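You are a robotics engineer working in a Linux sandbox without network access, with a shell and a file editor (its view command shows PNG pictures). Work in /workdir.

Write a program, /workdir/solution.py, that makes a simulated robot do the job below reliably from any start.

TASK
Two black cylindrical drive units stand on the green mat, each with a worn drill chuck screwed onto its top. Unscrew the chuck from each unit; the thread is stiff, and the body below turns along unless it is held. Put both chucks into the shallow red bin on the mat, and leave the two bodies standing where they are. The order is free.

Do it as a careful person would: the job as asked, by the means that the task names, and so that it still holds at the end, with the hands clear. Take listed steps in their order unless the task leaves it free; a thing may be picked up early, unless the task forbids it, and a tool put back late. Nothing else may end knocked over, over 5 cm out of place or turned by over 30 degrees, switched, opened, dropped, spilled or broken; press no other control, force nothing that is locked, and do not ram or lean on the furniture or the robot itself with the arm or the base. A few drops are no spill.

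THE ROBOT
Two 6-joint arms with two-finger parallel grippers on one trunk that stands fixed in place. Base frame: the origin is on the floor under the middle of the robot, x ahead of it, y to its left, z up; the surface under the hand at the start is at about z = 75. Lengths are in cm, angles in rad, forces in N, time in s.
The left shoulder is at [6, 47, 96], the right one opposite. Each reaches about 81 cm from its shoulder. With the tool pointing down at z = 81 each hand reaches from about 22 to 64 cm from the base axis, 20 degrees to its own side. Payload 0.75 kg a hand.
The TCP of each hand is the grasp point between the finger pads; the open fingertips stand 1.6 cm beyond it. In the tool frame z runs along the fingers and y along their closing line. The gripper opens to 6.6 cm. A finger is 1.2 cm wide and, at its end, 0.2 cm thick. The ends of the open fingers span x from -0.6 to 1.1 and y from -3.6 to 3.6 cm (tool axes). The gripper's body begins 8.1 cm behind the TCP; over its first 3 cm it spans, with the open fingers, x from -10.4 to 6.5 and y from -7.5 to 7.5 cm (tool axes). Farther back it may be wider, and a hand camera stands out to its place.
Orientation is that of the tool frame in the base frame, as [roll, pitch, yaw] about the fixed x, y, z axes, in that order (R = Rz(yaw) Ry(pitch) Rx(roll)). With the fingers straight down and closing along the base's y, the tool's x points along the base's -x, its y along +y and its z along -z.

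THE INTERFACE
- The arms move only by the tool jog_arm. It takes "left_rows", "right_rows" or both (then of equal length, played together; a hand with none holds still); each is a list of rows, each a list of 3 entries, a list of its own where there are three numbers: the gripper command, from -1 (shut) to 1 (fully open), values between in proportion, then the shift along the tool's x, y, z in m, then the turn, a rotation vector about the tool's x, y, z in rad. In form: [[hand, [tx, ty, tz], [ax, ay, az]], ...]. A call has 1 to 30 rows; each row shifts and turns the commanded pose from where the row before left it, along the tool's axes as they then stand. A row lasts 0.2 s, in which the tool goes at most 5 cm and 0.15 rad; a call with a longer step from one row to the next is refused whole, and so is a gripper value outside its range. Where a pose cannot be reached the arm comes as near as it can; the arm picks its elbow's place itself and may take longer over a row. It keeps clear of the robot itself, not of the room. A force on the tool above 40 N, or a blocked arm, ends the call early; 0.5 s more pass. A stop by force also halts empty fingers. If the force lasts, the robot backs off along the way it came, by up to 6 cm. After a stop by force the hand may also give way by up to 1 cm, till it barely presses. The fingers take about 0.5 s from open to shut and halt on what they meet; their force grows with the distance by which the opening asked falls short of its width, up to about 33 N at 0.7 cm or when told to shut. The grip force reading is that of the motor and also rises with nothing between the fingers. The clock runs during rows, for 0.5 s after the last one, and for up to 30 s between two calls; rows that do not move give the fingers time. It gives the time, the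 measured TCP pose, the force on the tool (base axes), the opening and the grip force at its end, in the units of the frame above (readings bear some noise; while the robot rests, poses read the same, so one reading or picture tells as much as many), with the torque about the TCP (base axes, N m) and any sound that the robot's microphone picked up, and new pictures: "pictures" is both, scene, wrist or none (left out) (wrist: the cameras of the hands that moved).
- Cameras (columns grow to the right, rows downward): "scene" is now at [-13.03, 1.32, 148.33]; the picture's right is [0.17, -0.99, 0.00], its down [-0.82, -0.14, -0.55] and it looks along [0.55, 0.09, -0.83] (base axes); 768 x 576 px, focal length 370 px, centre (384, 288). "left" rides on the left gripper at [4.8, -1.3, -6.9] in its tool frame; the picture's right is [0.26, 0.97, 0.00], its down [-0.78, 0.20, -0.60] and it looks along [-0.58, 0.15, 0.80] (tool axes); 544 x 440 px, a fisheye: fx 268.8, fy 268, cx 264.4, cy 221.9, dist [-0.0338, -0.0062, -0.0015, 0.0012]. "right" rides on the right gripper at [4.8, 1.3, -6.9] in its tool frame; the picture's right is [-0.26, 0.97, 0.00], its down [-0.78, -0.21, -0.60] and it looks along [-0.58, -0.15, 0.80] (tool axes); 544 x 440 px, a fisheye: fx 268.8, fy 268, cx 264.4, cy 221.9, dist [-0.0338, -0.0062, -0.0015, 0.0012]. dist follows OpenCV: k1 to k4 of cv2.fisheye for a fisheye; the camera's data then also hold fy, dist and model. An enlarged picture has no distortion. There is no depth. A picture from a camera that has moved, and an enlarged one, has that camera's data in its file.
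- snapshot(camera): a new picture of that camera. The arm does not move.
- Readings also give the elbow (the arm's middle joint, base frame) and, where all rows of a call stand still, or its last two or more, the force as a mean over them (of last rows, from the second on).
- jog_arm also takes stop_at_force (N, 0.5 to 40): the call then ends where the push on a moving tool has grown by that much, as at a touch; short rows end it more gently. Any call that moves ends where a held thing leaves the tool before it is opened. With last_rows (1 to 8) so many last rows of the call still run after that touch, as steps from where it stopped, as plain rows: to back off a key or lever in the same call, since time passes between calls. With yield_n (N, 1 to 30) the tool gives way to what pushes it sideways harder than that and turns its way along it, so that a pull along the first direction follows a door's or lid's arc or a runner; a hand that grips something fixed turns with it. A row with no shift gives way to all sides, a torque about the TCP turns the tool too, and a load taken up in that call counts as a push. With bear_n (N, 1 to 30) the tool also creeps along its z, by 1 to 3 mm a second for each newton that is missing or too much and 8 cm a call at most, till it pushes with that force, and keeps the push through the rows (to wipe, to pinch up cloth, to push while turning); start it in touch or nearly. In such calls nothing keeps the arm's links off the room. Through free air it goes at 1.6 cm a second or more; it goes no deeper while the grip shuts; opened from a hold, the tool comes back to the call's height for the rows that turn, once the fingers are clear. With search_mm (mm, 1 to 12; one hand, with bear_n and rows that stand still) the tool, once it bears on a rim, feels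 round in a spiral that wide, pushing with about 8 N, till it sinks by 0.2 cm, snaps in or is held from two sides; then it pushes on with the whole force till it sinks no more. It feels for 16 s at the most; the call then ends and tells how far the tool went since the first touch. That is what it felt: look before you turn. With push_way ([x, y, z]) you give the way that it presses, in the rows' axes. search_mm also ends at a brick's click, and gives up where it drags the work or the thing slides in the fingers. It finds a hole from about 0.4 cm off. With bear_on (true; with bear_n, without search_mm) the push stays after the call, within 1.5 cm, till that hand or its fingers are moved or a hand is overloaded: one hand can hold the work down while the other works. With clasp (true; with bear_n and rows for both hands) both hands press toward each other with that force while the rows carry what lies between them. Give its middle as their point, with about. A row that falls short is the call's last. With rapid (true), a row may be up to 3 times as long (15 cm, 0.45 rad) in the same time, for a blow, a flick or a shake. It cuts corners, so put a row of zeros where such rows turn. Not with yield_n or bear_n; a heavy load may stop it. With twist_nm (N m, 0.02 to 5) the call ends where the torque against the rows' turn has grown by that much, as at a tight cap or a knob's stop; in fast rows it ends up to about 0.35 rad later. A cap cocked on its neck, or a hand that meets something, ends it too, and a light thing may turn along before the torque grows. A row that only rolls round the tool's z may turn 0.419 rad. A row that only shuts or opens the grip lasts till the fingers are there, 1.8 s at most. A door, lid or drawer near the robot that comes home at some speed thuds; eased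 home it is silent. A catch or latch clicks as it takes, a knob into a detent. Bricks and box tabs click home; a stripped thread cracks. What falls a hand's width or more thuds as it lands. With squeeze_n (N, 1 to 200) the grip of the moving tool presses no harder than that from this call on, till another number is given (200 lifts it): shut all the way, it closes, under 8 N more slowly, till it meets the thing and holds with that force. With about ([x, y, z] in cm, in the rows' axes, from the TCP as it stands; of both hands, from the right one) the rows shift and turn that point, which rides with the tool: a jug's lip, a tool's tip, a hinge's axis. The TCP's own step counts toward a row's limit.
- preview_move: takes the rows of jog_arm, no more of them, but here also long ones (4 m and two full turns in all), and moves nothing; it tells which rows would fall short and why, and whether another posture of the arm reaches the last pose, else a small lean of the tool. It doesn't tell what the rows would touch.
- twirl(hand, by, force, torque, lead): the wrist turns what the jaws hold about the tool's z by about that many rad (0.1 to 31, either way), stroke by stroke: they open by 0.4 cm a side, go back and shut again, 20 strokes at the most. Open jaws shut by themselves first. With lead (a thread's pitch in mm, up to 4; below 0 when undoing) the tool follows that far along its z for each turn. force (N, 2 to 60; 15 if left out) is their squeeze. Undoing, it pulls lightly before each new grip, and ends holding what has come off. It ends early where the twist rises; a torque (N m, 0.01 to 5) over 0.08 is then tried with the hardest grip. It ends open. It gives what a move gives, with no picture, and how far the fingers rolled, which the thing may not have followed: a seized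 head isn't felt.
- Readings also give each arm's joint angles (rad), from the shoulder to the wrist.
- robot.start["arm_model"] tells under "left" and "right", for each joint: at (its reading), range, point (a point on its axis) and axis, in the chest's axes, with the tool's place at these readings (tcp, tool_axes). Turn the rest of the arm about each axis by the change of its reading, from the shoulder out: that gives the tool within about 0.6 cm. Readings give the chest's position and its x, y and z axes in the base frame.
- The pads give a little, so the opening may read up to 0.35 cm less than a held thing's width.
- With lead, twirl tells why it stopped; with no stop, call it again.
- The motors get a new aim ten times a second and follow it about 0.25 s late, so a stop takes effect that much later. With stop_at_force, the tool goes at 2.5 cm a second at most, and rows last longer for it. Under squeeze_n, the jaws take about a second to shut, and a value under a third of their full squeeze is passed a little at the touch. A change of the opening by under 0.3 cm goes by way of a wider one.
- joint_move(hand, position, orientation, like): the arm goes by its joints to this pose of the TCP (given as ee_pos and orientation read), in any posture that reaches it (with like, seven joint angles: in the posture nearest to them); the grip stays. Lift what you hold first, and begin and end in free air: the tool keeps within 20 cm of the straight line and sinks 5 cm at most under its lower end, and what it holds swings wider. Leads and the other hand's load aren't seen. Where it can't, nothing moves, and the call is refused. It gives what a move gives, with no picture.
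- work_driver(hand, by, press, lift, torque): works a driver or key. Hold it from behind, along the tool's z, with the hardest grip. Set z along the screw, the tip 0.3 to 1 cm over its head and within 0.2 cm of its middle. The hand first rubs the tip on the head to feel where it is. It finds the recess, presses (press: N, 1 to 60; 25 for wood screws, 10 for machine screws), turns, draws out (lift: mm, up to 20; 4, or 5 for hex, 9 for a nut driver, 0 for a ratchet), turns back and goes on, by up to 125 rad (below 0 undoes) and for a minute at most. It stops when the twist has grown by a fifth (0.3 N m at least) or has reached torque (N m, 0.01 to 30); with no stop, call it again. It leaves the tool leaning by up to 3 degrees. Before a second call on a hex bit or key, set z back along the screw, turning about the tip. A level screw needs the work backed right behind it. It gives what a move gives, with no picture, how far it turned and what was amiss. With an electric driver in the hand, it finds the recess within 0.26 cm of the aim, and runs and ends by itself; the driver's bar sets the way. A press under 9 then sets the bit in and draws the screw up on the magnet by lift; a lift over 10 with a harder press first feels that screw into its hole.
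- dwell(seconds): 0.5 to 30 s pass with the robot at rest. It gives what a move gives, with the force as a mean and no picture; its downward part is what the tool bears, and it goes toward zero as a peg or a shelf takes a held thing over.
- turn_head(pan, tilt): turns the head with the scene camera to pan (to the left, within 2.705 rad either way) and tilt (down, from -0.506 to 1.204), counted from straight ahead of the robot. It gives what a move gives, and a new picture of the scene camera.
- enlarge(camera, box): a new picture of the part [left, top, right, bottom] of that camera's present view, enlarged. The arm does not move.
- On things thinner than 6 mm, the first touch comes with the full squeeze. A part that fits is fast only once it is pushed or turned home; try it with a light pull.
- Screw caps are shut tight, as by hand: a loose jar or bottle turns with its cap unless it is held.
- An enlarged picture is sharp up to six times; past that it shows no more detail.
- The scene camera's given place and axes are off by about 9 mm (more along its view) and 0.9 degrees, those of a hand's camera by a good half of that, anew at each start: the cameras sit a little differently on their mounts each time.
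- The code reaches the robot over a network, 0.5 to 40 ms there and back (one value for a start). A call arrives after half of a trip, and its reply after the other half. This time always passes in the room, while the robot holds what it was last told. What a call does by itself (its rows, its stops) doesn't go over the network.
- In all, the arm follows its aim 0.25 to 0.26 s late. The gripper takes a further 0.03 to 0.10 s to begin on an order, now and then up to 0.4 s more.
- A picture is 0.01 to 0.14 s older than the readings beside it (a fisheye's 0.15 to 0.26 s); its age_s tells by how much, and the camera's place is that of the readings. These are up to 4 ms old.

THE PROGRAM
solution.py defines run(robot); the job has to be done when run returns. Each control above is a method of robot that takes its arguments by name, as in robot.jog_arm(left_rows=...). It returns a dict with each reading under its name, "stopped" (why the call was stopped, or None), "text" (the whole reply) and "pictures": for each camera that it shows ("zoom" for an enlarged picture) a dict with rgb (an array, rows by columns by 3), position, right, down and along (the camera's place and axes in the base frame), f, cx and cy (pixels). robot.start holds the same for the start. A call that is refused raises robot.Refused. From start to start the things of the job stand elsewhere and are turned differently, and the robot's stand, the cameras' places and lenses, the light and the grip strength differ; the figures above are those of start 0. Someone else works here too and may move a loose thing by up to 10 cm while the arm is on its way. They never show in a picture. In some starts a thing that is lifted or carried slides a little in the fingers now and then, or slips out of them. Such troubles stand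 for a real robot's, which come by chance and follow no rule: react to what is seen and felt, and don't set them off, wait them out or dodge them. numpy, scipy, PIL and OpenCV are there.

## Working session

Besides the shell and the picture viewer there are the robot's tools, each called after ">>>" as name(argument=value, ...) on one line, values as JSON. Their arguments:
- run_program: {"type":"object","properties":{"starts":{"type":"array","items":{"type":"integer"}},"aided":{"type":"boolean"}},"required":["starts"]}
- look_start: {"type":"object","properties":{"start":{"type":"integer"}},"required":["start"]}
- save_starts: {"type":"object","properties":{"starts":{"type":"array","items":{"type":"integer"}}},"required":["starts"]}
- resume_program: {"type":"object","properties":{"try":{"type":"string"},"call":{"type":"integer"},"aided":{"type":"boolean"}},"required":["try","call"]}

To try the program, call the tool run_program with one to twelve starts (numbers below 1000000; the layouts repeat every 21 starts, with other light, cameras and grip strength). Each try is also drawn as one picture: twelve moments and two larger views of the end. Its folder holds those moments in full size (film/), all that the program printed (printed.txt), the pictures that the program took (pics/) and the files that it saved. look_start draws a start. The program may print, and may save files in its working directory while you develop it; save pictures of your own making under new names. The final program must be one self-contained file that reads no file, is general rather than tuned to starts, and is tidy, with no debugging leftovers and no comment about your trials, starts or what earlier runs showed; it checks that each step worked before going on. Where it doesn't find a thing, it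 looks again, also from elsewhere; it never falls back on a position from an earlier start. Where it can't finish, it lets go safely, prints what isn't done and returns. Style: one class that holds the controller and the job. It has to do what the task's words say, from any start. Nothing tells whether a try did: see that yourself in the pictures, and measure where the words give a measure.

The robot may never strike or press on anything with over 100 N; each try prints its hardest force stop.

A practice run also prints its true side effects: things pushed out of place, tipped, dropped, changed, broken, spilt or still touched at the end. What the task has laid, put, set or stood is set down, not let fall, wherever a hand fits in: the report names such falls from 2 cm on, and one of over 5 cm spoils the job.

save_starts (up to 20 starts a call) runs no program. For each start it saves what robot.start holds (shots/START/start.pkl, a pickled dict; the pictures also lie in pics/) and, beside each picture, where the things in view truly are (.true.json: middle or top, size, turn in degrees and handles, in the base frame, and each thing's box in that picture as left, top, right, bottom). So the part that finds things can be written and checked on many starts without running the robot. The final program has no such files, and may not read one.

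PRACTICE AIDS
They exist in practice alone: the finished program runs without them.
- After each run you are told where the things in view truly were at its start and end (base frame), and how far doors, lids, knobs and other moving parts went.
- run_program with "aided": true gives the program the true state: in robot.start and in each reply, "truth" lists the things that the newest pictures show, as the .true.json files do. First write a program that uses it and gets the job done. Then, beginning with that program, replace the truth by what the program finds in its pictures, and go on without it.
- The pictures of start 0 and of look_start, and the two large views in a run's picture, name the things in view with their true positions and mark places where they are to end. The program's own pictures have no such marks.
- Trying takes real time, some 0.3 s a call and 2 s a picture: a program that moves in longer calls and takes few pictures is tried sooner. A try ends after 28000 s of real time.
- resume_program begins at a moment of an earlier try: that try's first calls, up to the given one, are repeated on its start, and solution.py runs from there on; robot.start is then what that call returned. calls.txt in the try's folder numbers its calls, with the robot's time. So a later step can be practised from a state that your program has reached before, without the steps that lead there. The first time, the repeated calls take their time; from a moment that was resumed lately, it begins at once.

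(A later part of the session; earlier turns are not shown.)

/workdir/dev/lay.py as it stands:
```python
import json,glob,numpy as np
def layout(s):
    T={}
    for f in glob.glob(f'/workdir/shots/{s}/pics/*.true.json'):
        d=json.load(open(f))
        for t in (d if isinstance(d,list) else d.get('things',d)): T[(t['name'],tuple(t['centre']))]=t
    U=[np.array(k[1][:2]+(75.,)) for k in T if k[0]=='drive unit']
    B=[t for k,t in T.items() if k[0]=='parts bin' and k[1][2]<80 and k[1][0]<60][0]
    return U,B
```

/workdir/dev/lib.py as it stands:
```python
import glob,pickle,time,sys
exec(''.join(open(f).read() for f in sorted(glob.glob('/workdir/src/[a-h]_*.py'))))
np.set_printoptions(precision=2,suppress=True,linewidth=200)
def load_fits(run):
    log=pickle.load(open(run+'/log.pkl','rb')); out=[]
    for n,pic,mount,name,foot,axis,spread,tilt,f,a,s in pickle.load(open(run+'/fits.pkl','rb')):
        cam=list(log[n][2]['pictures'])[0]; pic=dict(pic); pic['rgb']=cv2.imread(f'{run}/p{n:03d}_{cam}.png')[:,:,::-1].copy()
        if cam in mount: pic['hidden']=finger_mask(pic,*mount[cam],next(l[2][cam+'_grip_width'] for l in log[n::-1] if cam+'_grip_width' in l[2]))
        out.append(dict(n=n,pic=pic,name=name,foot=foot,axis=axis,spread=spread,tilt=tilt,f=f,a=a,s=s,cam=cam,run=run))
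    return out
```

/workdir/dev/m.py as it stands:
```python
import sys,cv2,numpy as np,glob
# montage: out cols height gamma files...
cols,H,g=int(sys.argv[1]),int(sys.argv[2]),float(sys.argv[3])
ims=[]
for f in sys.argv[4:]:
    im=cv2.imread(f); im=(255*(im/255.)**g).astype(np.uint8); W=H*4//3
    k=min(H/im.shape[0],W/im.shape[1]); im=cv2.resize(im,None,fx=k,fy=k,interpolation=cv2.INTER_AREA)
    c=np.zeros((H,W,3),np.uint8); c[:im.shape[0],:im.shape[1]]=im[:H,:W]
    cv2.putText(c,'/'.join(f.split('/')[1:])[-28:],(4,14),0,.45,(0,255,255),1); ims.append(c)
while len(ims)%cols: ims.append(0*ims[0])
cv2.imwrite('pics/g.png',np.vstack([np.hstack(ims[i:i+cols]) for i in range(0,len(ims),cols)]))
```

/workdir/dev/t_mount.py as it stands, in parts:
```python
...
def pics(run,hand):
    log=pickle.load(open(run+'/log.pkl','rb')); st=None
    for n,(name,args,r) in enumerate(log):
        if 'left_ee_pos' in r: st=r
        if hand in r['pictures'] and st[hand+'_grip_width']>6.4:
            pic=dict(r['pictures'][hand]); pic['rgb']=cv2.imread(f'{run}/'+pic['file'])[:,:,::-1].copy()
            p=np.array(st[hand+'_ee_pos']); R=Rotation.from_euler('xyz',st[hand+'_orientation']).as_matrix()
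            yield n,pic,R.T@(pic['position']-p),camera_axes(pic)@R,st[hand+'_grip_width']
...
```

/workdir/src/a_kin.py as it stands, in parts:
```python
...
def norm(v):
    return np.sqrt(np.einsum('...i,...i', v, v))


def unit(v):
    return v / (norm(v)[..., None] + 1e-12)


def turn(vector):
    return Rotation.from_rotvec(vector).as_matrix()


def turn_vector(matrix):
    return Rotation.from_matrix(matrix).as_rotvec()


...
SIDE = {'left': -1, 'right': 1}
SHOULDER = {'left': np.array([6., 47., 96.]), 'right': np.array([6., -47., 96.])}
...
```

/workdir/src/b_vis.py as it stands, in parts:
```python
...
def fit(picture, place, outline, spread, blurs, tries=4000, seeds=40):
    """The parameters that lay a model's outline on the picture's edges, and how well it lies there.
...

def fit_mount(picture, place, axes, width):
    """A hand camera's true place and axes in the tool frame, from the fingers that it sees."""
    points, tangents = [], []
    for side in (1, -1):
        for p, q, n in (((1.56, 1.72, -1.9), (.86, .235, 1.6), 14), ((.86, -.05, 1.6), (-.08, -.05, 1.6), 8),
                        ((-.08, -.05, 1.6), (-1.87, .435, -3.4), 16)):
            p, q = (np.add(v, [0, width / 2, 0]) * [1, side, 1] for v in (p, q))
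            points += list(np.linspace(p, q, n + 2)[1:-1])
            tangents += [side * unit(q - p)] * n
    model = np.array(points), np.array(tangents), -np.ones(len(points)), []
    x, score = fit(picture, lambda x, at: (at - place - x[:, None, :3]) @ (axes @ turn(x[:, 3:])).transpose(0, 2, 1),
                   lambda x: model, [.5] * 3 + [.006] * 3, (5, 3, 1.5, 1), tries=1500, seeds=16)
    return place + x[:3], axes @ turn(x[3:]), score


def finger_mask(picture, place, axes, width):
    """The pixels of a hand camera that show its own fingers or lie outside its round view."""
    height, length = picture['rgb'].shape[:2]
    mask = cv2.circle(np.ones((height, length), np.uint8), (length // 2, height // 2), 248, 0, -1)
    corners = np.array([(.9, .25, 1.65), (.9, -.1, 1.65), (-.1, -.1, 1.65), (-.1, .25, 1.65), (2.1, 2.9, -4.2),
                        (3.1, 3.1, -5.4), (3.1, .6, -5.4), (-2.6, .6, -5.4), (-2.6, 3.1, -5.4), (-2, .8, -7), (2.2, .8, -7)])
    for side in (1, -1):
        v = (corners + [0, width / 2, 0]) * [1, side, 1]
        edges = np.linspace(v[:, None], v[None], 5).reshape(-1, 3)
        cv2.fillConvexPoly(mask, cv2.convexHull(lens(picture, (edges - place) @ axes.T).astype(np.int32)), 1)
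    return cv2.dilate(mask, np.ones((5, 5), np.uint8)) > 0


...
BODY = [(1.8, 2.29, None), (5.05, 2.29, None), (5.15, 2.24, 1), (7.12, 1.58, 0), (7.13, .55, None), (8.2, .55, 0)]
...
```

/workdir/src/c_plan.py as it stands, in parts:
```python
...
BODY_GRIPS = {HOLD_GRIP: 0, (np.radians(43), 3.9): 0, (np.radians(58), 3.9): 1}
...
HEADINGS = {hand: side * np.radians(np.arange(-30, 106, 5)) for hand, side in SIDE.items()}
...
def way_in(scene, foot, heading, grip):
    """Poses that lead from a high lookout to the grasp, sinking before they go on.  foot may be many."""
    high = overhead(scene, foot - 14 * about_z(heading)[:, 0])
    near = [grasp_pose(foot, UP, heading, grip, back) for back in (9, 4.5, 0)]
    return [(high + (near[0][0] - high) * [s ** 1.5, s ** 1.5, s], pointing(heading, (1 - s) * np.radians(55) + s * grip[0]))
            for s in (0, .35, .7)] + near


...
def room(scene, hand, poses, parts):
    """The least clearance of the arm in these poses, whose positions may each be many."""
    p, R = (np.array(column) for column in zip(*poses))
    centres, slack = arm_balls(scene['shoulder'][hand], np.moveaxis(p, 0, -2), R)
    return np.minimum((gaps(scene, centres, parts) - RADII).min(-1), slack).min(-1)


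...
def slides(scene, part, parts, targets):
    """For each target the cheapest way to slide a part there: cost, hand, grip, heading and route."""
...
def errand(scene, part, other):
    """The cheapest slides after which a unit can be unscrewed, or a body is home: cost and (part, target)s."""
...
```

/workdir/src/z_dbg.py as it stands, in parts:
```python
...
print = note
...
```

View /workdir/pics/g.png

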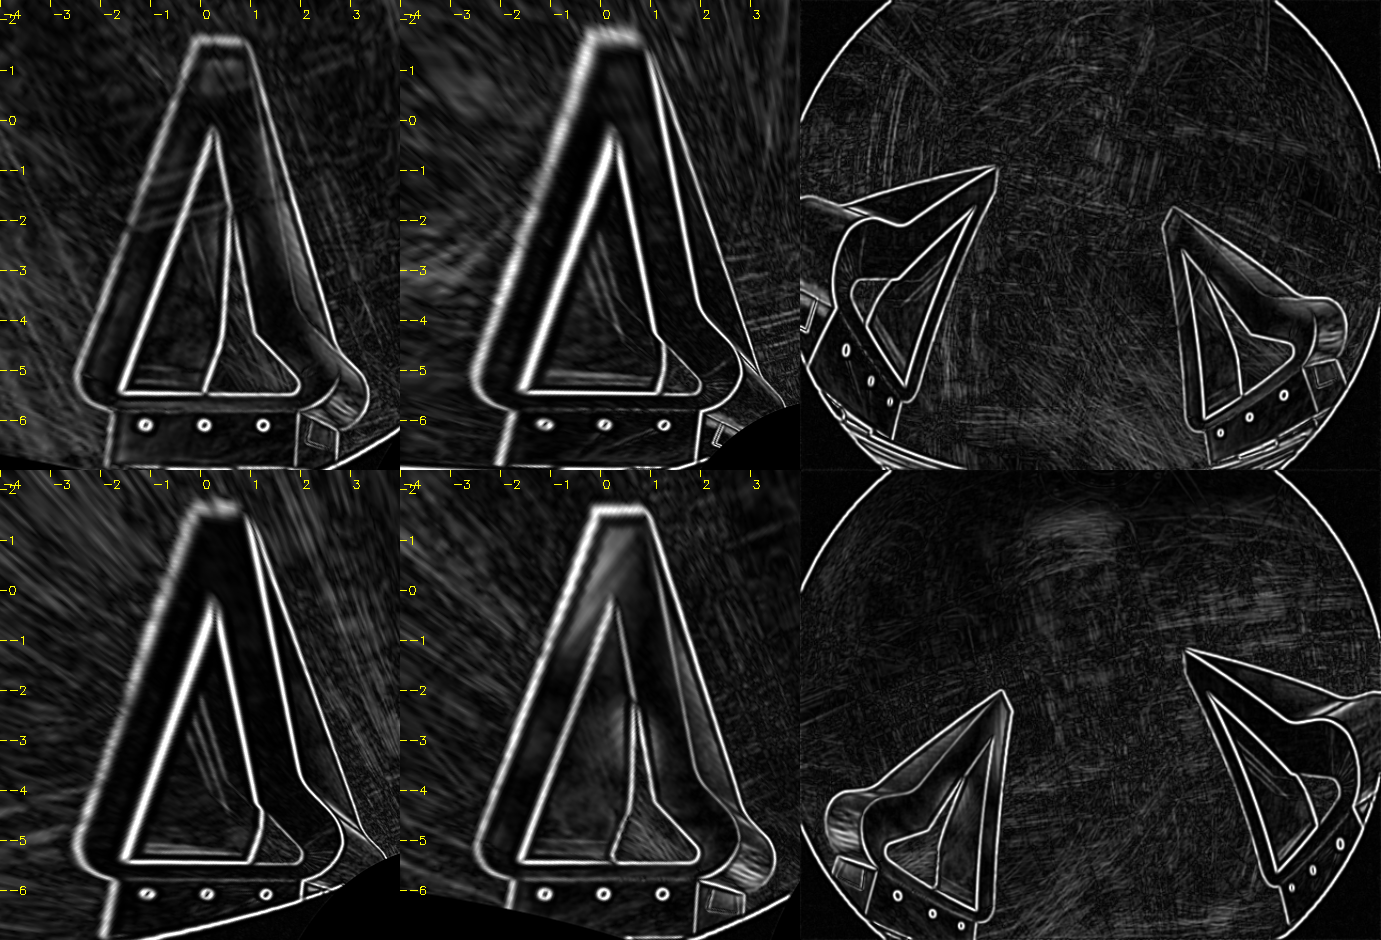

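```bash
cd /workdir; cp -r src dev/src_old3; python3 - <<'E'
import re
s=open('src/b_vis.py').read()
a=s.index('def fit_mount'); b=s.index('def finger_mask')
s=s[:a]+'''# Edges of a finger, from its jaw's place: the back, the tip, the pad's long side and the window in the pad.
FINGER = np.array([[(1.56, 1.72, -1.9), (.86, .235, 1.6)], [(.86, -.05, 1.6), (-.08, -.05, 1.6)],
                   [(-.08, -.05, 1.6), (-2.4, .58, -4.9)], [(.22, .13, -.3), (-1.58, .63, -5.4)],
                   [(-1.58, .63, -5.44), (1.8, .63, -5.45)], [(.28, .13, -.3), (1.11, .52, -4.25)]])


def fit_mount(picture, place, axes, width):
    """A hand camera's true place and axes in the tool frame, from the fingers that it sees, and their score."""
    edges = np.vstack([(FINGER + [0, width / 2, 0]) * [1, side, 1] for side in (1, -1)])
    points = np.linspace(edges[:, 0], edges[:, 1], 12)[1:-1].reshape(-1, 3)
    model = points, np.tile(unit(edges[:, 1] - edges[:, 0]), (10, 1)), np.zeros(len(points)), []
    x, score = fit(picture, lambda x, at: (at - place - x[:, None, :3]) @ (axes @ turn(x[:, 3:])).transpose(0, 2, 1),
                   lambda x: model, [.5] * 3 + [.006] * 3, (5, 3, 1.5, 1), tries=3000, seeds=32)
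    return place + x[:3], axes @ turn(x[3:]), score


'''+s[b:]
open('src/b_vis.py','w').write(s)
E
cat > dev/t_mount3.py <<'E'
__name__='x'; exec(open('dev/t_mount.py').read())
for s in sys.argv[1:]:
  for hand in SIDE:
    P=list(pics(f'runs/021_start{s}',hand)); out=[]; t=time.time()
    for n,pic,place,axes,w in P[:4]+P[4::12]:
        a,b,sc=fit_mount(pic,place,axes,w); out.append((sc,a,np.degrees(turn_vector(axes.T@b)),place))
    best=max(out,key=lambda o:o[0])
    print(s,hand,'best',best[1]-best[3],best[2].round(1),' '.join('%.2f/%.2f'%(o[0],norm(o[1]-best[1])) for o in out),'%.1fs'%((time.time()-t)/len(out)))
E
cat dev/par.sh; dev/par.sh dev/t_mount3.py "0 1 2 3 4 6" "7 8 9 10 11 16"
```

```text
#!/bin/sh
# par.sh script "args a" "args b"
export OMP_NUM_THREADS=1 OPENBLAS_NUM_THREADS=1
timeout 560 python3 $1 $2 > /tmp/a.txt 2>&1 &
timeout 560 python3 $1 $3 > /tmp/b.txt 2>&1
wait; cat /tmp/a.txt /tmp/b.txt
0 left best [ 0.43 -0.42 -0.59] [-0.1  0.2  0. ] 0.72/0.00 0.66/0.03 0.62/0.03 0.62/0.03 0.63/0.02 0.71/0.02 0.62/0.03 0.59/0.04 0.7s
0 right best [ 0.05 -0.37  0.38] [-0.3  0.2  0.7] 0.73/0.00 0.63/0.00 0.60/0.02 0.62/0.02 0.63/0.01 0.60/0.02 0.8s
1 left best [ 0.4  -0.13 -0.43] [0.1 0.1 0.1] 0.79/0.00 0.62/0.02 0.60/0.03 0.66/0.02 0.61/0.02 0.60/0.02 0.7s
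1 right best [-0.17 -0.18 -0.01] [ 0.   0.6 -0.1] 0.75/0.00 0.61/0.02 0.56/0.02 0.61/0.02 0.69/0.01 0.61/0.01 0.62/0.02 0.6s
2 left best [ 0.98  0.27 -0.34] [ 0.  -0.4  0.1] 0.68/0.00 0.65/0.02 0.57/0.02 0.63/0.03 0.56/0.03 0.63/0.02 0.49/0.04 0.6s
2 right best [-0.11  0.27  0.36] [ 0.2 -0.  -0.1] 0.77/0.00 0.65/0.02 0.60/0.01 0.64/0.01 0.68/0.03 0.7s
3 left best [-0.19  0.51  0.18] [-0.1  0.2  0.1] 0.75/0.00 0.70/0.01 0.65/0.01 0.63/0.02 0.66/0.02 0.65/0.01 0.66/0.01 0.67/0.03 0.59/0.01 0.6s
3 right best [-0.12  0.15 -0.15] [0.3 0.1 0.3] 0.74/0.00 0.66/0.02 0.63/0.02 0.60/0.02 0.67/0.02 0.6s
4 left best [ 0.53 -0.3   0.04] [-0.2 -0.5 -0.1] 0.74/0.00 0.62/0.03 0.59/0.02 0.61/0.02 0.63/0.02 0.46/0.03 0.56/0.04 0.70/0.01 0.68/0.02 0.6s
4 right best [-0.67 -0.19  0.65] [-0.1  0.1  0.1] 0.75/0.00 0.65/0.01 0.62/0.02 0.63/0.03 0.65/0.01 0.7s
6 left best [ 0.1  -0.68 -0.62] [ 0.  -0.1 -0. ] 0.74/0.00 0.63/0.01 0.65/0.02 0.62/0.01 0.63/0.02 0.57/0.02 0.61/0.04 0.61/0.01 0.7s
6 right best [-0.73 -0.13  0.33] [ 0.2  0.3 -0.5] 0.69/0.00 0.60/0.01 0.59/0.02 0.60/0.03 0.48/0.03 0.61/0.01 0.6s
7 left best [-0.43 -0.38  0.65] [-0.   0.3 -0.4] 0.72/0.00 0.65/0.02 0.60/0.02 0.68/0.02 0.60/0.02 0.7s
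7 right best [ 0.13  0.24 -0.51] [ 0.1  0.2 -0.6] 0.76/0.00 0.60/0.01 0.61/0.02 0.57/0.03 0.59/0.02 0.61/0.02 0.65/0.04 0.64/0.03 0.62/0.05 0.8s
8 left best [-0.15 -0.37  0.09] [-0.   0.2 -0. ] 0.72/0.00 0.67/0.11 0.60/0.10 0.67/0.11 0.57/0.10 0.57/0.08 0.70/0.10 0.56/0.08 0.66/0.09 0.7s
8 right best [0.47 0.4  0.68] [ 0.6  0.  -0. ] 0.72/0.00 0.61/0.01 0.63/0.01 0.61/0.01 0.61/0.02 0.7s
9 left best [0.05 0.3  0.15] [ 0.5 -0.1  0.1] 0.71/0.00 0.71/0.01 0.66/0.03 0.64/0.03 0.67/0.03 0.63/0.04 0.64/0.02 0.68/0.03 0.6s
9 right best [-0.18 -0.1   1.13] [ 0.3 -0.1  0. ] 0.66/0.00 0.58/0.02 0.42/0.02 0.49/0.05 0.53/0.02 0.7s
10 left best [0.01 0.96 0.46] [-0.1  0.3  0.1] 0.73/0.00 0.72/0.01 0.66/0.02 0.66/0.01 0.64/0.01 0.62/0.04 0.62/0.01 0.65/0.01 0.63/0.01 0.6s
10 right best [ 0.5   0.19 -0.17] [ 0.2 -0.1 -0. ] 0.74/0.00 0.66/0.01 0.63/0.01 0.66/0.02 0.64/0.01 0.59/0.01 0.58/0.01 0.59/0.02 0.64/0.01 0.6s
11 left best [ 0.53  0.41 -0.03] [ 0.5  0.3 -0.4] 0.73/0.00 0.66/0.02 0.54/0.01 0.59/0.02 0.51/0.01 0.64/0.05 0.63/0.03 0.56/0.05 0.7s
11 right best [ 0.21 -0.12 -0.31] [-0.1 -0.1  0. ] 0.80/0.00 0.66/0.01 0.68/0.03 0.67/0.03 0.72/0.02 0.6s
16 left best [ 0.33 -0.07 -0.42] [ 0.2  0.1 -0.2] 0.78/0.00 0.59/0.02 0.67/0.01 0.72/0.01 0.52/0.01 0.54/0.02 0.60/0.01 0.7s
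16 right best [ 0.66 -0.35  0.1 ] [ 0.  -0.2  0.2] 0.76/0.00 0.63/0.02 0.60/0.02 0.60/0.02 0.67/0.02 0.6s
```

```bash
cd /workdir; show(){ echo "== $1 $2"; grep -n "^TROUBLE $2" runs/021_start$1/log.txt | head -1 | cut -d: -f1 | { read n; sed -n "$((n-$3)),$((n+1))p" runs/021_start$1/log.txt | sed -E 's/qmiss.*tau/tau/' | cut -c1-175; }; }; show 4 79 5; show 4 352 9; show 16 185 9; show 10 677 6; show 10 55 8; show 10 632 7; show 7 13 8; show 0 218 6
```

```text
== 4 79
  glide 74 l t167 p [51.   3.8 86.6] miss [-0.05 -0.25  0.15] tau [ 0.7 -0.5  0.9] q [ 0.74  1.74  0.3  -0.74 -0.06] w 3.37
  PULL False 0.06 0.08
  closed right 4.24
  glide 78 l t174 p [48.8  3.5 86.2] miss [0.1  0.01 0.08] tau [-0.7  0.9  0.5] q [ 0.9   1.3   1.62 -1.08 -0.83] w 6.58
   fit 79 U foot [50.55  3.21 75.64] moved [-0.07  0.13  0.1 ] tilt [-10.4   3.2] score 0.07
TROUBLE 79 the left hand has lost sight of its part
   truth 80 d [65.6, 28.7, 78.6] 129/0 k [65.6, 28.7, 85.5] 129/0 p [40.4, 26.4, 77.3] -25/0 d [49.5, 5.8, 78.6] 39/0 k [49.5, 5.8, 85.6] -85/0
== 4 352
REACH 344 left heading -30 pitch 58
  glide 346 l t741 p [27.3 12.5 96.2] miss [-0.15 -0.14 -0.18] tau [ 0.2 -0.4 -1.7] q [-0.06  2.1   0.6   0.68 -1.06] w 6.61
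   fit 347 B foot [39.44  6.93 74.05] moved [-0.24  1.19 -1.32] tilt [-0.9 -1. ] score 0.47
   fit 347 B foot [27.15  7.87 73.99] moved [-1.11 -0.18 -0.06] tilt [-2.1 -1.1] score 0.02
  glide 348 l t745 p [35.5  9.  86.8] miss [ 0.18  0.06 -0.52] tau [-0.8 -0.4  0.3] q [ 0.33  1.92  0.62  0.49 -0.99] w 6.61
  glide 349 l t747 p [35.4  9.1 87.4] miss [0.1  0.17 0.03] tau [ 0.4  0.  -1.2] q [ 0.31  1.92  0.62  0.49 -1.  ] w 6.61
   fit 350 B foot [40.94  4.46 77.07] moved [ 1.57 -2.28  3.02] tilt [-0.1  1.1] score 0.11
  glide 351 l t750 p [39.1  5.7 85. ] miss [-0.    0.05 -0.29] tau [-0.3 -0.1  0.5] q [ 0.48  1.74  0.53  0.46 -0.89] w 6.61
   fit 352 B foot [42.35  3.2  76.59] moved [ 1.41 -1.12 -0.49] tilt [-0.1  2.8] score 0.09
TROUBLE 352 the left hand has lost sight of its part
   truth 353 d [45.7, -0.2, 78.6] 144/0 k [37.7, 27.8, 77.5] -58/90 p [40.1, 26.5, 77.3] -25/0 d [49.3, 5.6, 78.6] 39/0 k [43.6, 24.7, 77.4] -180/90
== 16 185
REACH 177 right heading 60 pitch 24
  glide 179 r t375 p [ 40.2 -19.8  95.8] miss [ 0.09  0.09 -0.64] tau [0.2 0.1 0.9] q [ 0.03  2.01 -2.66 -0.63  2.31] w 6.58
   fit 180 B foot [48.82 -7.31 75.46] moved [1.6  0.33 0.02] tilt [-1.5 -1.5] score 0.42
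   fit 180 B foot [ 37.12 -20.57  75.57] moved [0.2  0.13 0.1 ] tilt [-1.4 -1.5] score -0.01
  glide 181 r t380 p [ 44.6 -14.5  84.6] miss [ 0.06  0.06 -0.07] tau [-0.4 -0.5 -0. ] q [ 0.52  2.15 -0.7  -0.8   0.3 ] w 6.58
   fit 182 B foot [51.9  -7.74 74.65] moved [ 3.17 -0.24 -0.82] tilt [-0.4  0.7] score 0.22
  glide 183 r t383 p [ 49.6 -11.1  80.7] miss [-0.28  0.06 -0.52] tau [ 0.1 -0.5 -0.5] q [ 0.72  1.87 -0.78 -0.68  0.42] w 6.58
  glide 184 r t384 p [ 50.  -11.2  81.4] miss [ 0.14 -0.11  0.17] tau [-0.3  0.3  0.2] q [ 0.71  1.87 -0.78 -0.7   0.41] w 6.58
   fit 185 B foot [51.55 -7.81 74.22] moved [-0.3  -0.01 -0.43] tilt [0.2 1.3] score 0.07
TROUBLE 185 the right hand has lost sight of its part
   truth 186 d [58.9, 5.4, 78.6] 38/0 k [58.9, 5.4, 85.5] 38/0 p [42.3, 9.5, 77.3] 142/0 d [56.1, -4.3, 78.6] 85/0 k [48.1, 6.0, 77.4] -99/90
== 10 677
REACH 672 right heading 80 pitch 24
  glide 674 r t1257 p [ 51.7 -21.2  95.2] miss [ 0.17  0.26 -0.63] tau [-0.4 -0.2 -0.8] q [ 0.42  1.48  0.64  1.03 -1.36] w 6.6
   fit 675 B foot [54.35 -7.38 74.59] moved [ 0.37  0.28 -0.25] tilt [ 0.1 -0.5] score 0.49
   fit 675 B foot [ 55.45 -25.21  74.36] moved [-0.6   0.13 -0.23] tilt [ 0.  -0.5] score -0.00
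  glide 676 r t1261 p [ 52.8 -15.5  84. ] miss [-0.19 -0.08 -0.12] tau [ 0.2 -1.3  0.2] q [ 0.76  1.62  1.6   0.96 -2.28] w 6.6
   fit 677 B foot [52.24 -7.13 73.28] moved [-2.22  0.16 -1.31] tilt [-1.1 -1.5] score 0.03
TROUBLE 677 the right hand has lost sight of its part
   truth 678 d [51.6, 9.5, 78.6] -116/0 k [51.6, 9.5, 85.6] 165/0 p [41.5, -1.5, 77.2] 49/0 d [50.0, -14.4, 78.6] 82/0 k [37.7, -6.7, 77.4] 155/90
== 10 55
   fit 49 U foot [54.56 -6.33 74.01] moved [-0.96 -0.42  0.06] tilt [-2.9 -3.4] score 0.43
  glide 50 l t123 p [52.3 -3.3 86.8] miss [-0.18 -0.12  0.1 ] tau [ 0.5  0.  -1.5] q [ 0.87  1.31 -1.96  0.52  2.27] w 6.58
   fit 51 U foot [54.76 -6.32 74.23] moved [ 0.05 -0.01  0.21] tilt [-4.  -3.5] score 0.38
  glide 52 l t126 p [54.  -7.2 84.6] miss [-0.06 -0.08 -0.33] tau [0.  0.5 0.4] q [ 1.04  1.04 -1.8   0.45  2.1 ] w 6.58
  glide 53 l t127 p [54.2 -6.8 84.5] miss [ 0.12  0.3  -0.5 ] tau [-0.1 -0.6 -0.8] q [ 1.04  1.05 -1.84  0.46  2.13] w 6.58
  glide 54 l t129 p [54.  -7.2 84.7] miss [-0.01 -0.09 -0.28] tau [ 0.3 -1.7  0.8] q [ 1.04  1.04 -1.81  0.44  2.1 ] w 6.58
  offset [-2.36 -0.55 -0.77] [-2.36 -0.55 -0.77]
   fit 55 U foot [55.01 -6.17 74.5 ] moved [-0.17  0.14  0.23] tilt [-7.2 -3.6] score 0.17
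TROUBLE 55 a pose is out of reach
   truth 56 d [63.4, 6.4, 78.6] -146/0 k [63.4, 6.4, 85.5] -146/0 p [41.6, -1.4, 77.2] 49/0 d [55.1, -6.1, 78.6] 82/0 k [55.1, -6.1, 85.5] 82/0
== 10 632
  glide 626 r t1153 p [55.1  9.8 85.2] miss [-0.35  0.14 -0.63] tau [ 0.4  1.9 -0.4] q [ 1.1   0.91  2.03  0.29 -2.11] w 6.58
   fit 627 U foot [55.64 10.02 75.02] moved [ 0.27  0.28 -0.  ] tilt [-0.  -0.7] score 0.34
  glide 628 r t1156 p [56.2  9.9 87.1] miss [ 0.55 -0.05  1.28] tau [-1.1 -1.2 -0.2] q [ 1.11  0.85  1.92  0.26 -2.01] w 6.59
  glide 629 r t1157 p [54.9 10.6 85.5] miss [-0.74  0.57 -0.34] tau [-0.8  1.8  0.3] q [ 1.12  0.87  1.94  0.27 -2.01] w 6.59
  glide 630 r t1158 p [55.2 10.2 85.6] miss [-0.52  0.18 -0.2 ] tau [ 0.1 -1.7 -0.4] q [ 1.11  0.89  1.99  0.26 -2.09] w 6.61
  glide 631 r t1160 p [55.5 10.  85.7] miss [-0.16  0.01 -0.12] tau [-0.4 -1.  -0.1] q [ 1.12  0.88  1.95  0.28 -2.04] w 6.61
  closed right 3.72
TROUBLE 632 a pose is out of reach
   truth 633 d [54.9, 9.5, 78.6] -141/1 k [54.8, 9.5, 85.6] 141/1 p [41.5, -1.5, 77.2] 49/0 d [53.3, -8.3, 78.6] 81/0 k [37.7, -6.7, 77.4] 155/90
== 7 13
REACH 6 left heading -75 pitch 24
  glide 8 l t32 p [47.2 14.9 95.7] miss [ 0.07 -0.06 -0.27] tau [ 0.3  0.7 -0.7] q [ 0.34  1.58 -0.59  0.87  1.12] w 6.58
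   fit 9 U foot [57.97 -1.15 75.49] moved [ 0.2  -2.29  0.47] tilt [3.3 2.6] score 0.53
   fit 9 U foot [ 75.07 -19.98  77.41] moved [-0.14 -0.63  1.92] tilt [3.2 2.3] score 0.04
  glide 10 l t38 p [56.5  7.1 84.7] miss [ 0.1   0.03 -0.05] tau [-0.5  0.   0.1] q [ 0.89  1.32 -1.63  0.8   2.02] w 6.58
   fit 11 U foot [59.29 -1.05 76.45] moved [1.22 0.28 0.96] tilt [2.5 4. ] score 0.28
  glide 12 l t40 p [58.6  3.4 82.4] miss [ 0.08  0.15 -0.28] tau [0.8 0.6 0.1] q [ 1.06  1.07 -1.6   0.77  1.93] w 6.58
   fit 13 U foot [59.18 -1.22 76.47] moved [-0.04 -0.01  0.  ] tilt [3.  5.3] score 0.31
TROUBLE 13 a pose is out of reach
   truth 14 d [41.0, 17.3, 78.6] 152/0 k [41.0, 17.3, 85.5] 152/0 p [40.8, -4.8, 77.2] -143/0 d [57.8, -1.1, 78.6] -40/0 k [57.8, -1.1, 85.5] -40/0
== 0 218
SURVEY 215 bin [39.46  8.05] 50 contents 114 ('B', array([ 40.02, -11.57]), array([58.99, -4.29])) ('U', array([57.82,  4.11]), array([59.06,  4.67]))
UNSCREW 215
REACH 215 right heading 65 pitch 24
  glide 217 r t466 p [49.4 -6.6 96.2] miss [ 0.01  0.14 -0.63] tau [-0.7 -0.2 -1.4] q [ 0.5   1.3   0.37  0.82 -0.66] w 6.55
   fit 218 U foot [60.02  4.72 75.54] moved [ 4.23 -1.04 -0.33] tilt [-3.3  1.9] score 0.56
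   fit 218 U foot [76.15 21.66 76.17] moved [-1.66  1.25  0.63] tilt [-3.3  1.8] score -0.49
TROUBLE 218 the part is out of the right hand's reach
   truth 219 d [58.6, 4.2, 78.6] -162/0 k [58.6, 4.2, 85.5] -162/0 p [39.7, 8.3, 77.3] -131/0 d [40.3, -11.6, 78.6] -157/0 k [43.7, 11.8, 77.4] -63/90
```

```bash
cd /workdir; ls runs/021_start4/fit079* runs/021_start4/fit352* runs/021_start16/fit185* runs/021_start10/fit677*; python3 dev/m.py 4 300 1 runs/021_start4/fit079U.jpg runs/021_start4/fit352B.jpg runs/021_start16/fit185*.jpg runs/021_start10/fit677*.jpg runs/021_start4/p079_left.png runs/021_start4/p352_left.png runs/021_start16/p185_right.png runs/021_start10/p677_right.png runs/021_start16/bin408.jpg runs/021_start16/p408_left.png
```

```text
runs/021_start10/fit677B.jpg
runs/021_start16/fit185B.jpg
runs/021_start4/fit079U.jpg
runs/021_start4/fit352B.jpg
```

View /workdir/pics/g.png

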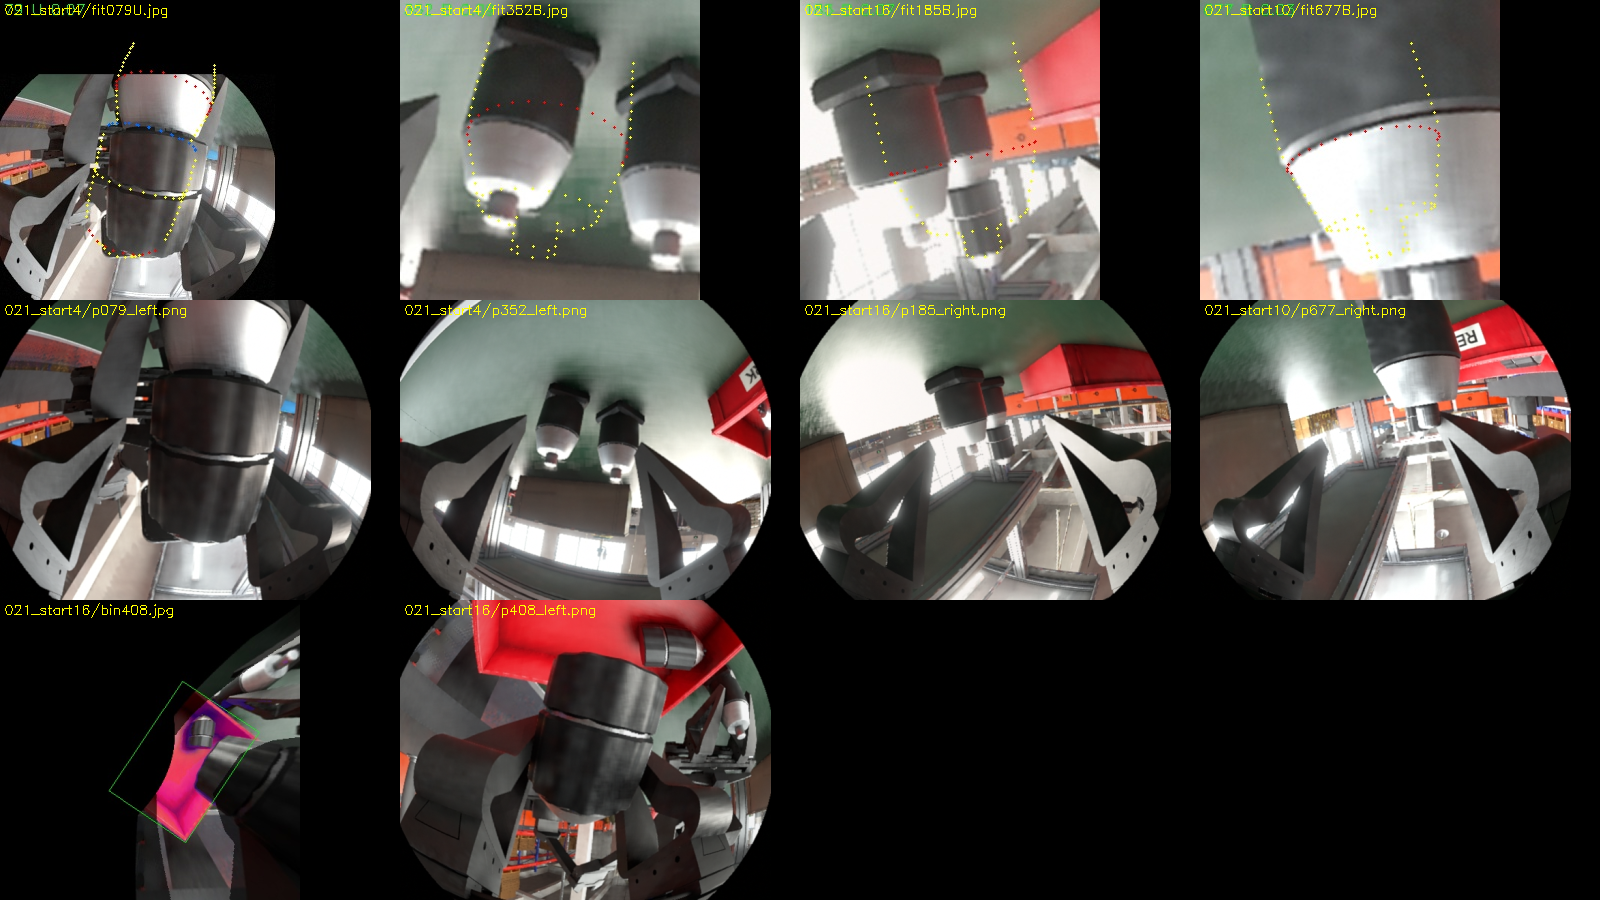

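```bash
cd /workdir; grep -E "offset|REACH" runs/021_start3/log.txt | cut -c1-100; cat dev/t_plan.py | head -60; python3 dev/m.py 2 480 .8 runs/021_start3/p500_scene.png runs/021_start3/p501_zoom.png
```

```text
REACH 6 left heading -50 pitch 24
  offset [ 0.22 -0.91  1.14] [ 0.22 -0.91  1.14]
REACH 30 left heading -80 pitch 25
  offset [-1.6   0.26  0.82] [-1.6   0.26  0.82]
REACH 53 left heading -80 pitch 25
  offset [-1.59  0.36  0.74] [-1.59  0.36  0.74]
REACH 75 right heading 65 pitch 24
  offset [-1.42  2.    0.22] [-1.42  2.    0.22]
REACH 88 left heading -85 pitch 18
  offset [-1.44  0.36  0.86] [-1.44  0.36  0.86]
REACH 297 left heading -50 pitch 58
  offset [-2.03  1.35 -0.47] [-2.03  1.35 -0.47]
REACH 329 left heading -90 pitch 25
  offset [-2.26  0.18  1.03] [-2.26  0.18  1.03]
REACH 360 right heading 85 pitch 24
  offset [-1.88  2.07  0.07] [-1.88  2.07  0.07]
REACH 369 left heading -90 pitch 18
  offset [0.57 0.68 0.47] [0.57 0.68 0.47]
exec(open('/workdir/dev/lib.py').read()); sys.path.insert(0,'/workdir/dev')
from lay import layout
SH={2:67,3:68,4:70,5:66,6:59,7:57,8:66,9:60,10:64,11:70,12:70,13:68,14:66}
def transfer(scene,hand,way):
    worst=9
    for q in postures(hand,*way[0]):
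        P=[forward(hand,k) for k in np.linspace(np.r_[PARK[hand][:3],q[3:]],q,20)]; p,R=(np.array(c) for c in zip(*P)); c=arm_balls(SHOULDER[hand],p,R)[0]
        d=np.hypot((scene['shelf']-c[...,0]).clip(0),(np.abs(c[...,2]-111.5)-3).clip(0))-RADII; worst=min(worst,d.min(),(c[...,2]-RADII).min()-88)
    return worst
def simulate(U,at,yaw,ymax=60,shelf=57):
    far=max(69,max(u[0] for u in U)+6)
    scene=dict(bin=dict(at=at,yaw=yaw),shoulder=SHOULDER,failed=[],shelf=shelf,contents=np.zeros((0,3)),mat=lambda f:np.minimum.reduce([ymax-f[...,1],f[...,0]-30,far-f[...,0]]))
    parts=[dict(foot=u.copy(),home=u.copy(),shape=UNIT) for u in U]; out=[]; t0=time.time()
    for _ in range(16):
        due=(lambda p:p['shape'] is UNIT) if any(p['shape'] is UNIT for p in parts) else (lambda p:norm(p['foot']-p['home'])>NEAR)
        if not any(map(due,parts)): return True,out,time.time()-t0
        c,p,moves=next_errand(scene,parts,due)
        if np.isinf(c): out.append('STUCK'); break
        for m,tg in moves[:1]:
            o=[k for k in parts if k is not m]; pl=slides(scene,m,o,tg[None])[0]
            if np.isinf(pl[0]): out.append('LOST'); return False,out,time.time()-t0
            out.append('%d>(%.0f,%.0f)%s%d/%d c%.0f'%(m is parts[1],tg[0],tg[1],pl[1][0],np.degrees(pl[2][0]).round(),np.degrees(pl[3]).round(),pl[0])); out.append('T%.1f'%transfer(scene,pl[1],way_in(scene,m['foot'],pl[3],pl[2]))); m['foot']=tg
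        if not moves:
            pl=setups(scene,p['foot'][None],[k for k in parts if k is not p])[0]
            out.append('[W%d %s%d %d:%d c%.0f'%(p is parts[1],pl[1][0],*np.degrees([pl[2],*pl[3]]).round(),pl[0])); p['shape']=BODY
            out.append('T%.1f/%.1f'%(transfer(scene,pl[1],way_in(scene,p['foot'],pl[2],HOLD_GRIP)),transfer(scene,OTHER[pl[1]],way_in(scene,p['foot'],pl[3][0],TURN_GRIP))))
            T=OTHER[pl[1]]; poses=through(way_in(scene,p['foot'],pl[3][0],TURN_GRIP)+[grasp_pose(p['foot'],UP,a,TURN_GRIP) for a in np.linspace(*pl[3],4)]+[grasp_pose(p['foot']+3.3*UP,UP,max(pl[3]),TURN_GRIP)])
            path=min((joint_path(T,poses,q) for q in postures(T,*poses[0])),key=lambda z:max(strain(z),0)+.01*np.abs(z[:,3]).max())
            balls=np.c_[arm_balls(SHOULDER[pl[1]],*grasp_pose(p['foot'],UP,pl[2],HOLD_GRIP))[0],RADII]
            t1=time.time(); c,way=delivery(scene,T,path[-1],0,parts,balls)
            out.append('s%.2f D%.0f'%(strain(path),c))
            if way:
                out.append('p%.0f r%.0f]'%(np.degrees(np.arcsin(-way[-1][1][2,2])),way[0][0][2]-75))
                l=(way[-1][0]-at)@about_z(yaw); scene['contents']=lattice(l[0]+np.arange(-2.4,2.5,.4),l[1]+np.arange(-2.4,2.5,.4),3.).reshape(-1,3)
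    return False,out,time.time()-t0
if __name__=='__main__':
  for s in (map(int,sys.argv[1:]) if sys.argv[1:] else range(21)):
    U,B=layout(s); ok,out,t=simulate(U,np.r_[B['centre'][:2],MAT],np.radians(B['yaw']),17 if s==5 else 55,SH.get(s,max(57,max(u[0] for u in U)-2))-2.5)
    print(s,ok,'%.0fs'%t,*out,flush=True)[ WARN:0@0.022] global loadsave.cpp:275 findDecoder imread_('runs/021_start3/p500_scene.png'): can't open/read file: check file path/integrity
Traceback (most recent call last):
  File "/workdir/dev/m.py", line 6, in <module>
    im=cv2.imread(f); im=(255*(im/255.)**g).astype(np.uint8); W=H*4//3
                               ~~^~~~~
TypeError: unsupported operand type(s) for /: 'NoneType' and 'float'
```

View /workdir/runs/021_start3/film.png

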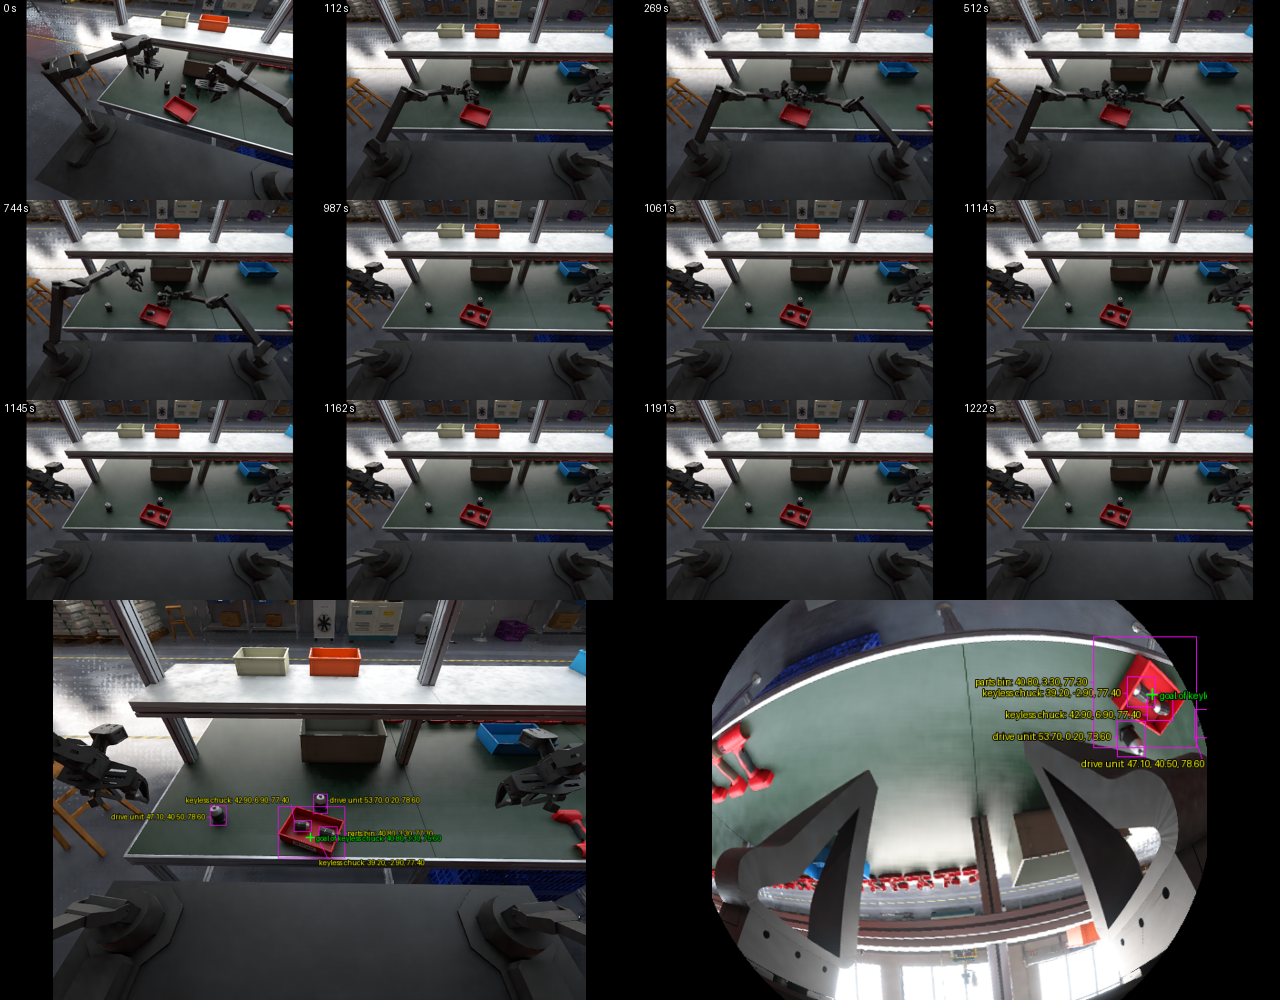

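```bash
cd /workdir; cat > dev/t_p3.py <<'E'
exec(open('/workdir/dev/lib.py').read())
v=lambda x,y:np.array([x,y,75.])
for offL in ([.57,.68,.47],[0,0,0],[-2,.3,.9]):
    scene=dict(bin=dict(at=v(43,2.9),yaw=np.radians(68)),shoulder=dict(left=SHOULDER['left']-offL,right=SHOULDER['right']-[-1.88,2.07,.07]),failed=[],shelf=66,mat=lambda f:np.minimum.reduce([55-f[...,1],f[...,0]-30,69-f[...,0]]))
    A=dict(foot=v(49.8,40),home=v(57.75,4.33),shape=BODY); B=dict(foot=v(55.85,-.43),home=v(57.97,17.39),shape=BODY)
    print(offL)
    for name,p in (('A',A),('B',B)):
        for what in ('foot','home'):
            for hand in SIDE:
                print('  ',name,what,hand,[ '%.0f: %.1f@%.0f'%(np.degrees(g[0]),max(r:=[room(scene,hand,way_in(scene,p[what],h,g),[]) for h in HEADINGS[hand][::2]]),np.degrees(HEADINGS[hand][::2][np.argmax(r)])) for g in BODY_GRIPS])
    print(errand(scene,A,B)[0],errand(scene,B,A)[0],slides(scene,B,[],B['home'][None])[0][:4],slides(scene,A,[],A['home'][None])[0][:4])
E
python3 dev/t_p3.py
```

```text
[0.57, 0.68, 0.47]
   A foot left ['24: 8.7@-50', '43: 7.8@-60', '58: 6.7@-60']
   A foot right ['24: -22.6@60', '43: -26.0@60', '58: -30.0@60']
   A home left ['24: -1.1@-60', '43: 0.2@-60', '58: 1.4@-40']
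   A home right ['24: -0.2@70', '43: -0.6@50', '58: -5.0@50']
   B foot left ['24: -1.1@-80', '43: -0.2@-80', '58: -0.2@-40']
   B foot right ['24: 0.9@80', '43: 1.1@80', '58: 0.2@50']
   B home left ['24: 5.6@-70', '43: 5.8@-70', '58: 5.6@-60']
   B home right ['24: -9.3@30', '43: -10.7@50', '58: -14.7@50']
inf inf (inf,) (np.float64(30.882489474511047), 'left', (np.float64(1.0122909661567112), 3.9), np.float64(-0.6981317007977318))
[0, 0, 0]
   A foot left ['24: 7.9@-50', '43: 8.1@-60', '58: 6.4@-60']
   A foot right ['24: -22.6@60', '43: -26.0@60', '58: -30.0@60']
   A home left ['24: -1.1@-60', '43: 0.2@-60', '58: 1.5@-40']
   A home right ['24: -0.2@70', '43: -0.6@50', '58: -5.0@50']
   B foot left ['24: -1.1@-80', '43: -0.2@-80', '58: -0.3@-40']
   B foot right ['24: 0.9@80', '43: 1.1@80', '58: 0.2@50']
   B home left ['24: 5.6@-70', '43: 5.8@-70', '58: 5.8@-70']
   B home right ['24: -9.3@30', '43: -10.7@50', '58: -14.7@50']
inf inf (inf,) (np.float64(30.41649846643222), 'left', (np.float64(1.0122909661567112), 3.9), np.float64(-0.6981317007977318))
[-2, 0.3, 0.9]
   A foot left ['24: 7.5@-60', '43: 7.6@-60', '58: 6.3@-60']
   A foot right ['24: -22.6@60', '43: -26.0@60', '58: -30.0@60']
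   A home left ['24: -1.1@-60', '43: 0.2@-60', '58: 2.0@-20']
   A home right ['24: -0.2@70', '43: -0.6@50', '58: -5.0@50']
   B foot left ['24: -1.1@-80', '43: 0.2@-90', '58: 1.3@-40']
   B foot right ['24: 0.9@80', '43: 1.1@80', '58: 0.2@50']
   B home left ['24: 5.6@-70', '43: 5.8@-70', '58: 6.0@-70']
   B home right ['24: -9.3@30', '43: -10.7@50', '58: -14.7@50']
80.69829740103235 50.3270560044642 (np.float64(26.35900777794584), 'left', (np.float64(1.0122909661567112), 3.9), np.float64(-0.6981317007977318)) (np.float64(25.443745109211473), 'left', (np.float64(1.0122909661567112), 3.9), np.float64(-0.6981317007977318))
```

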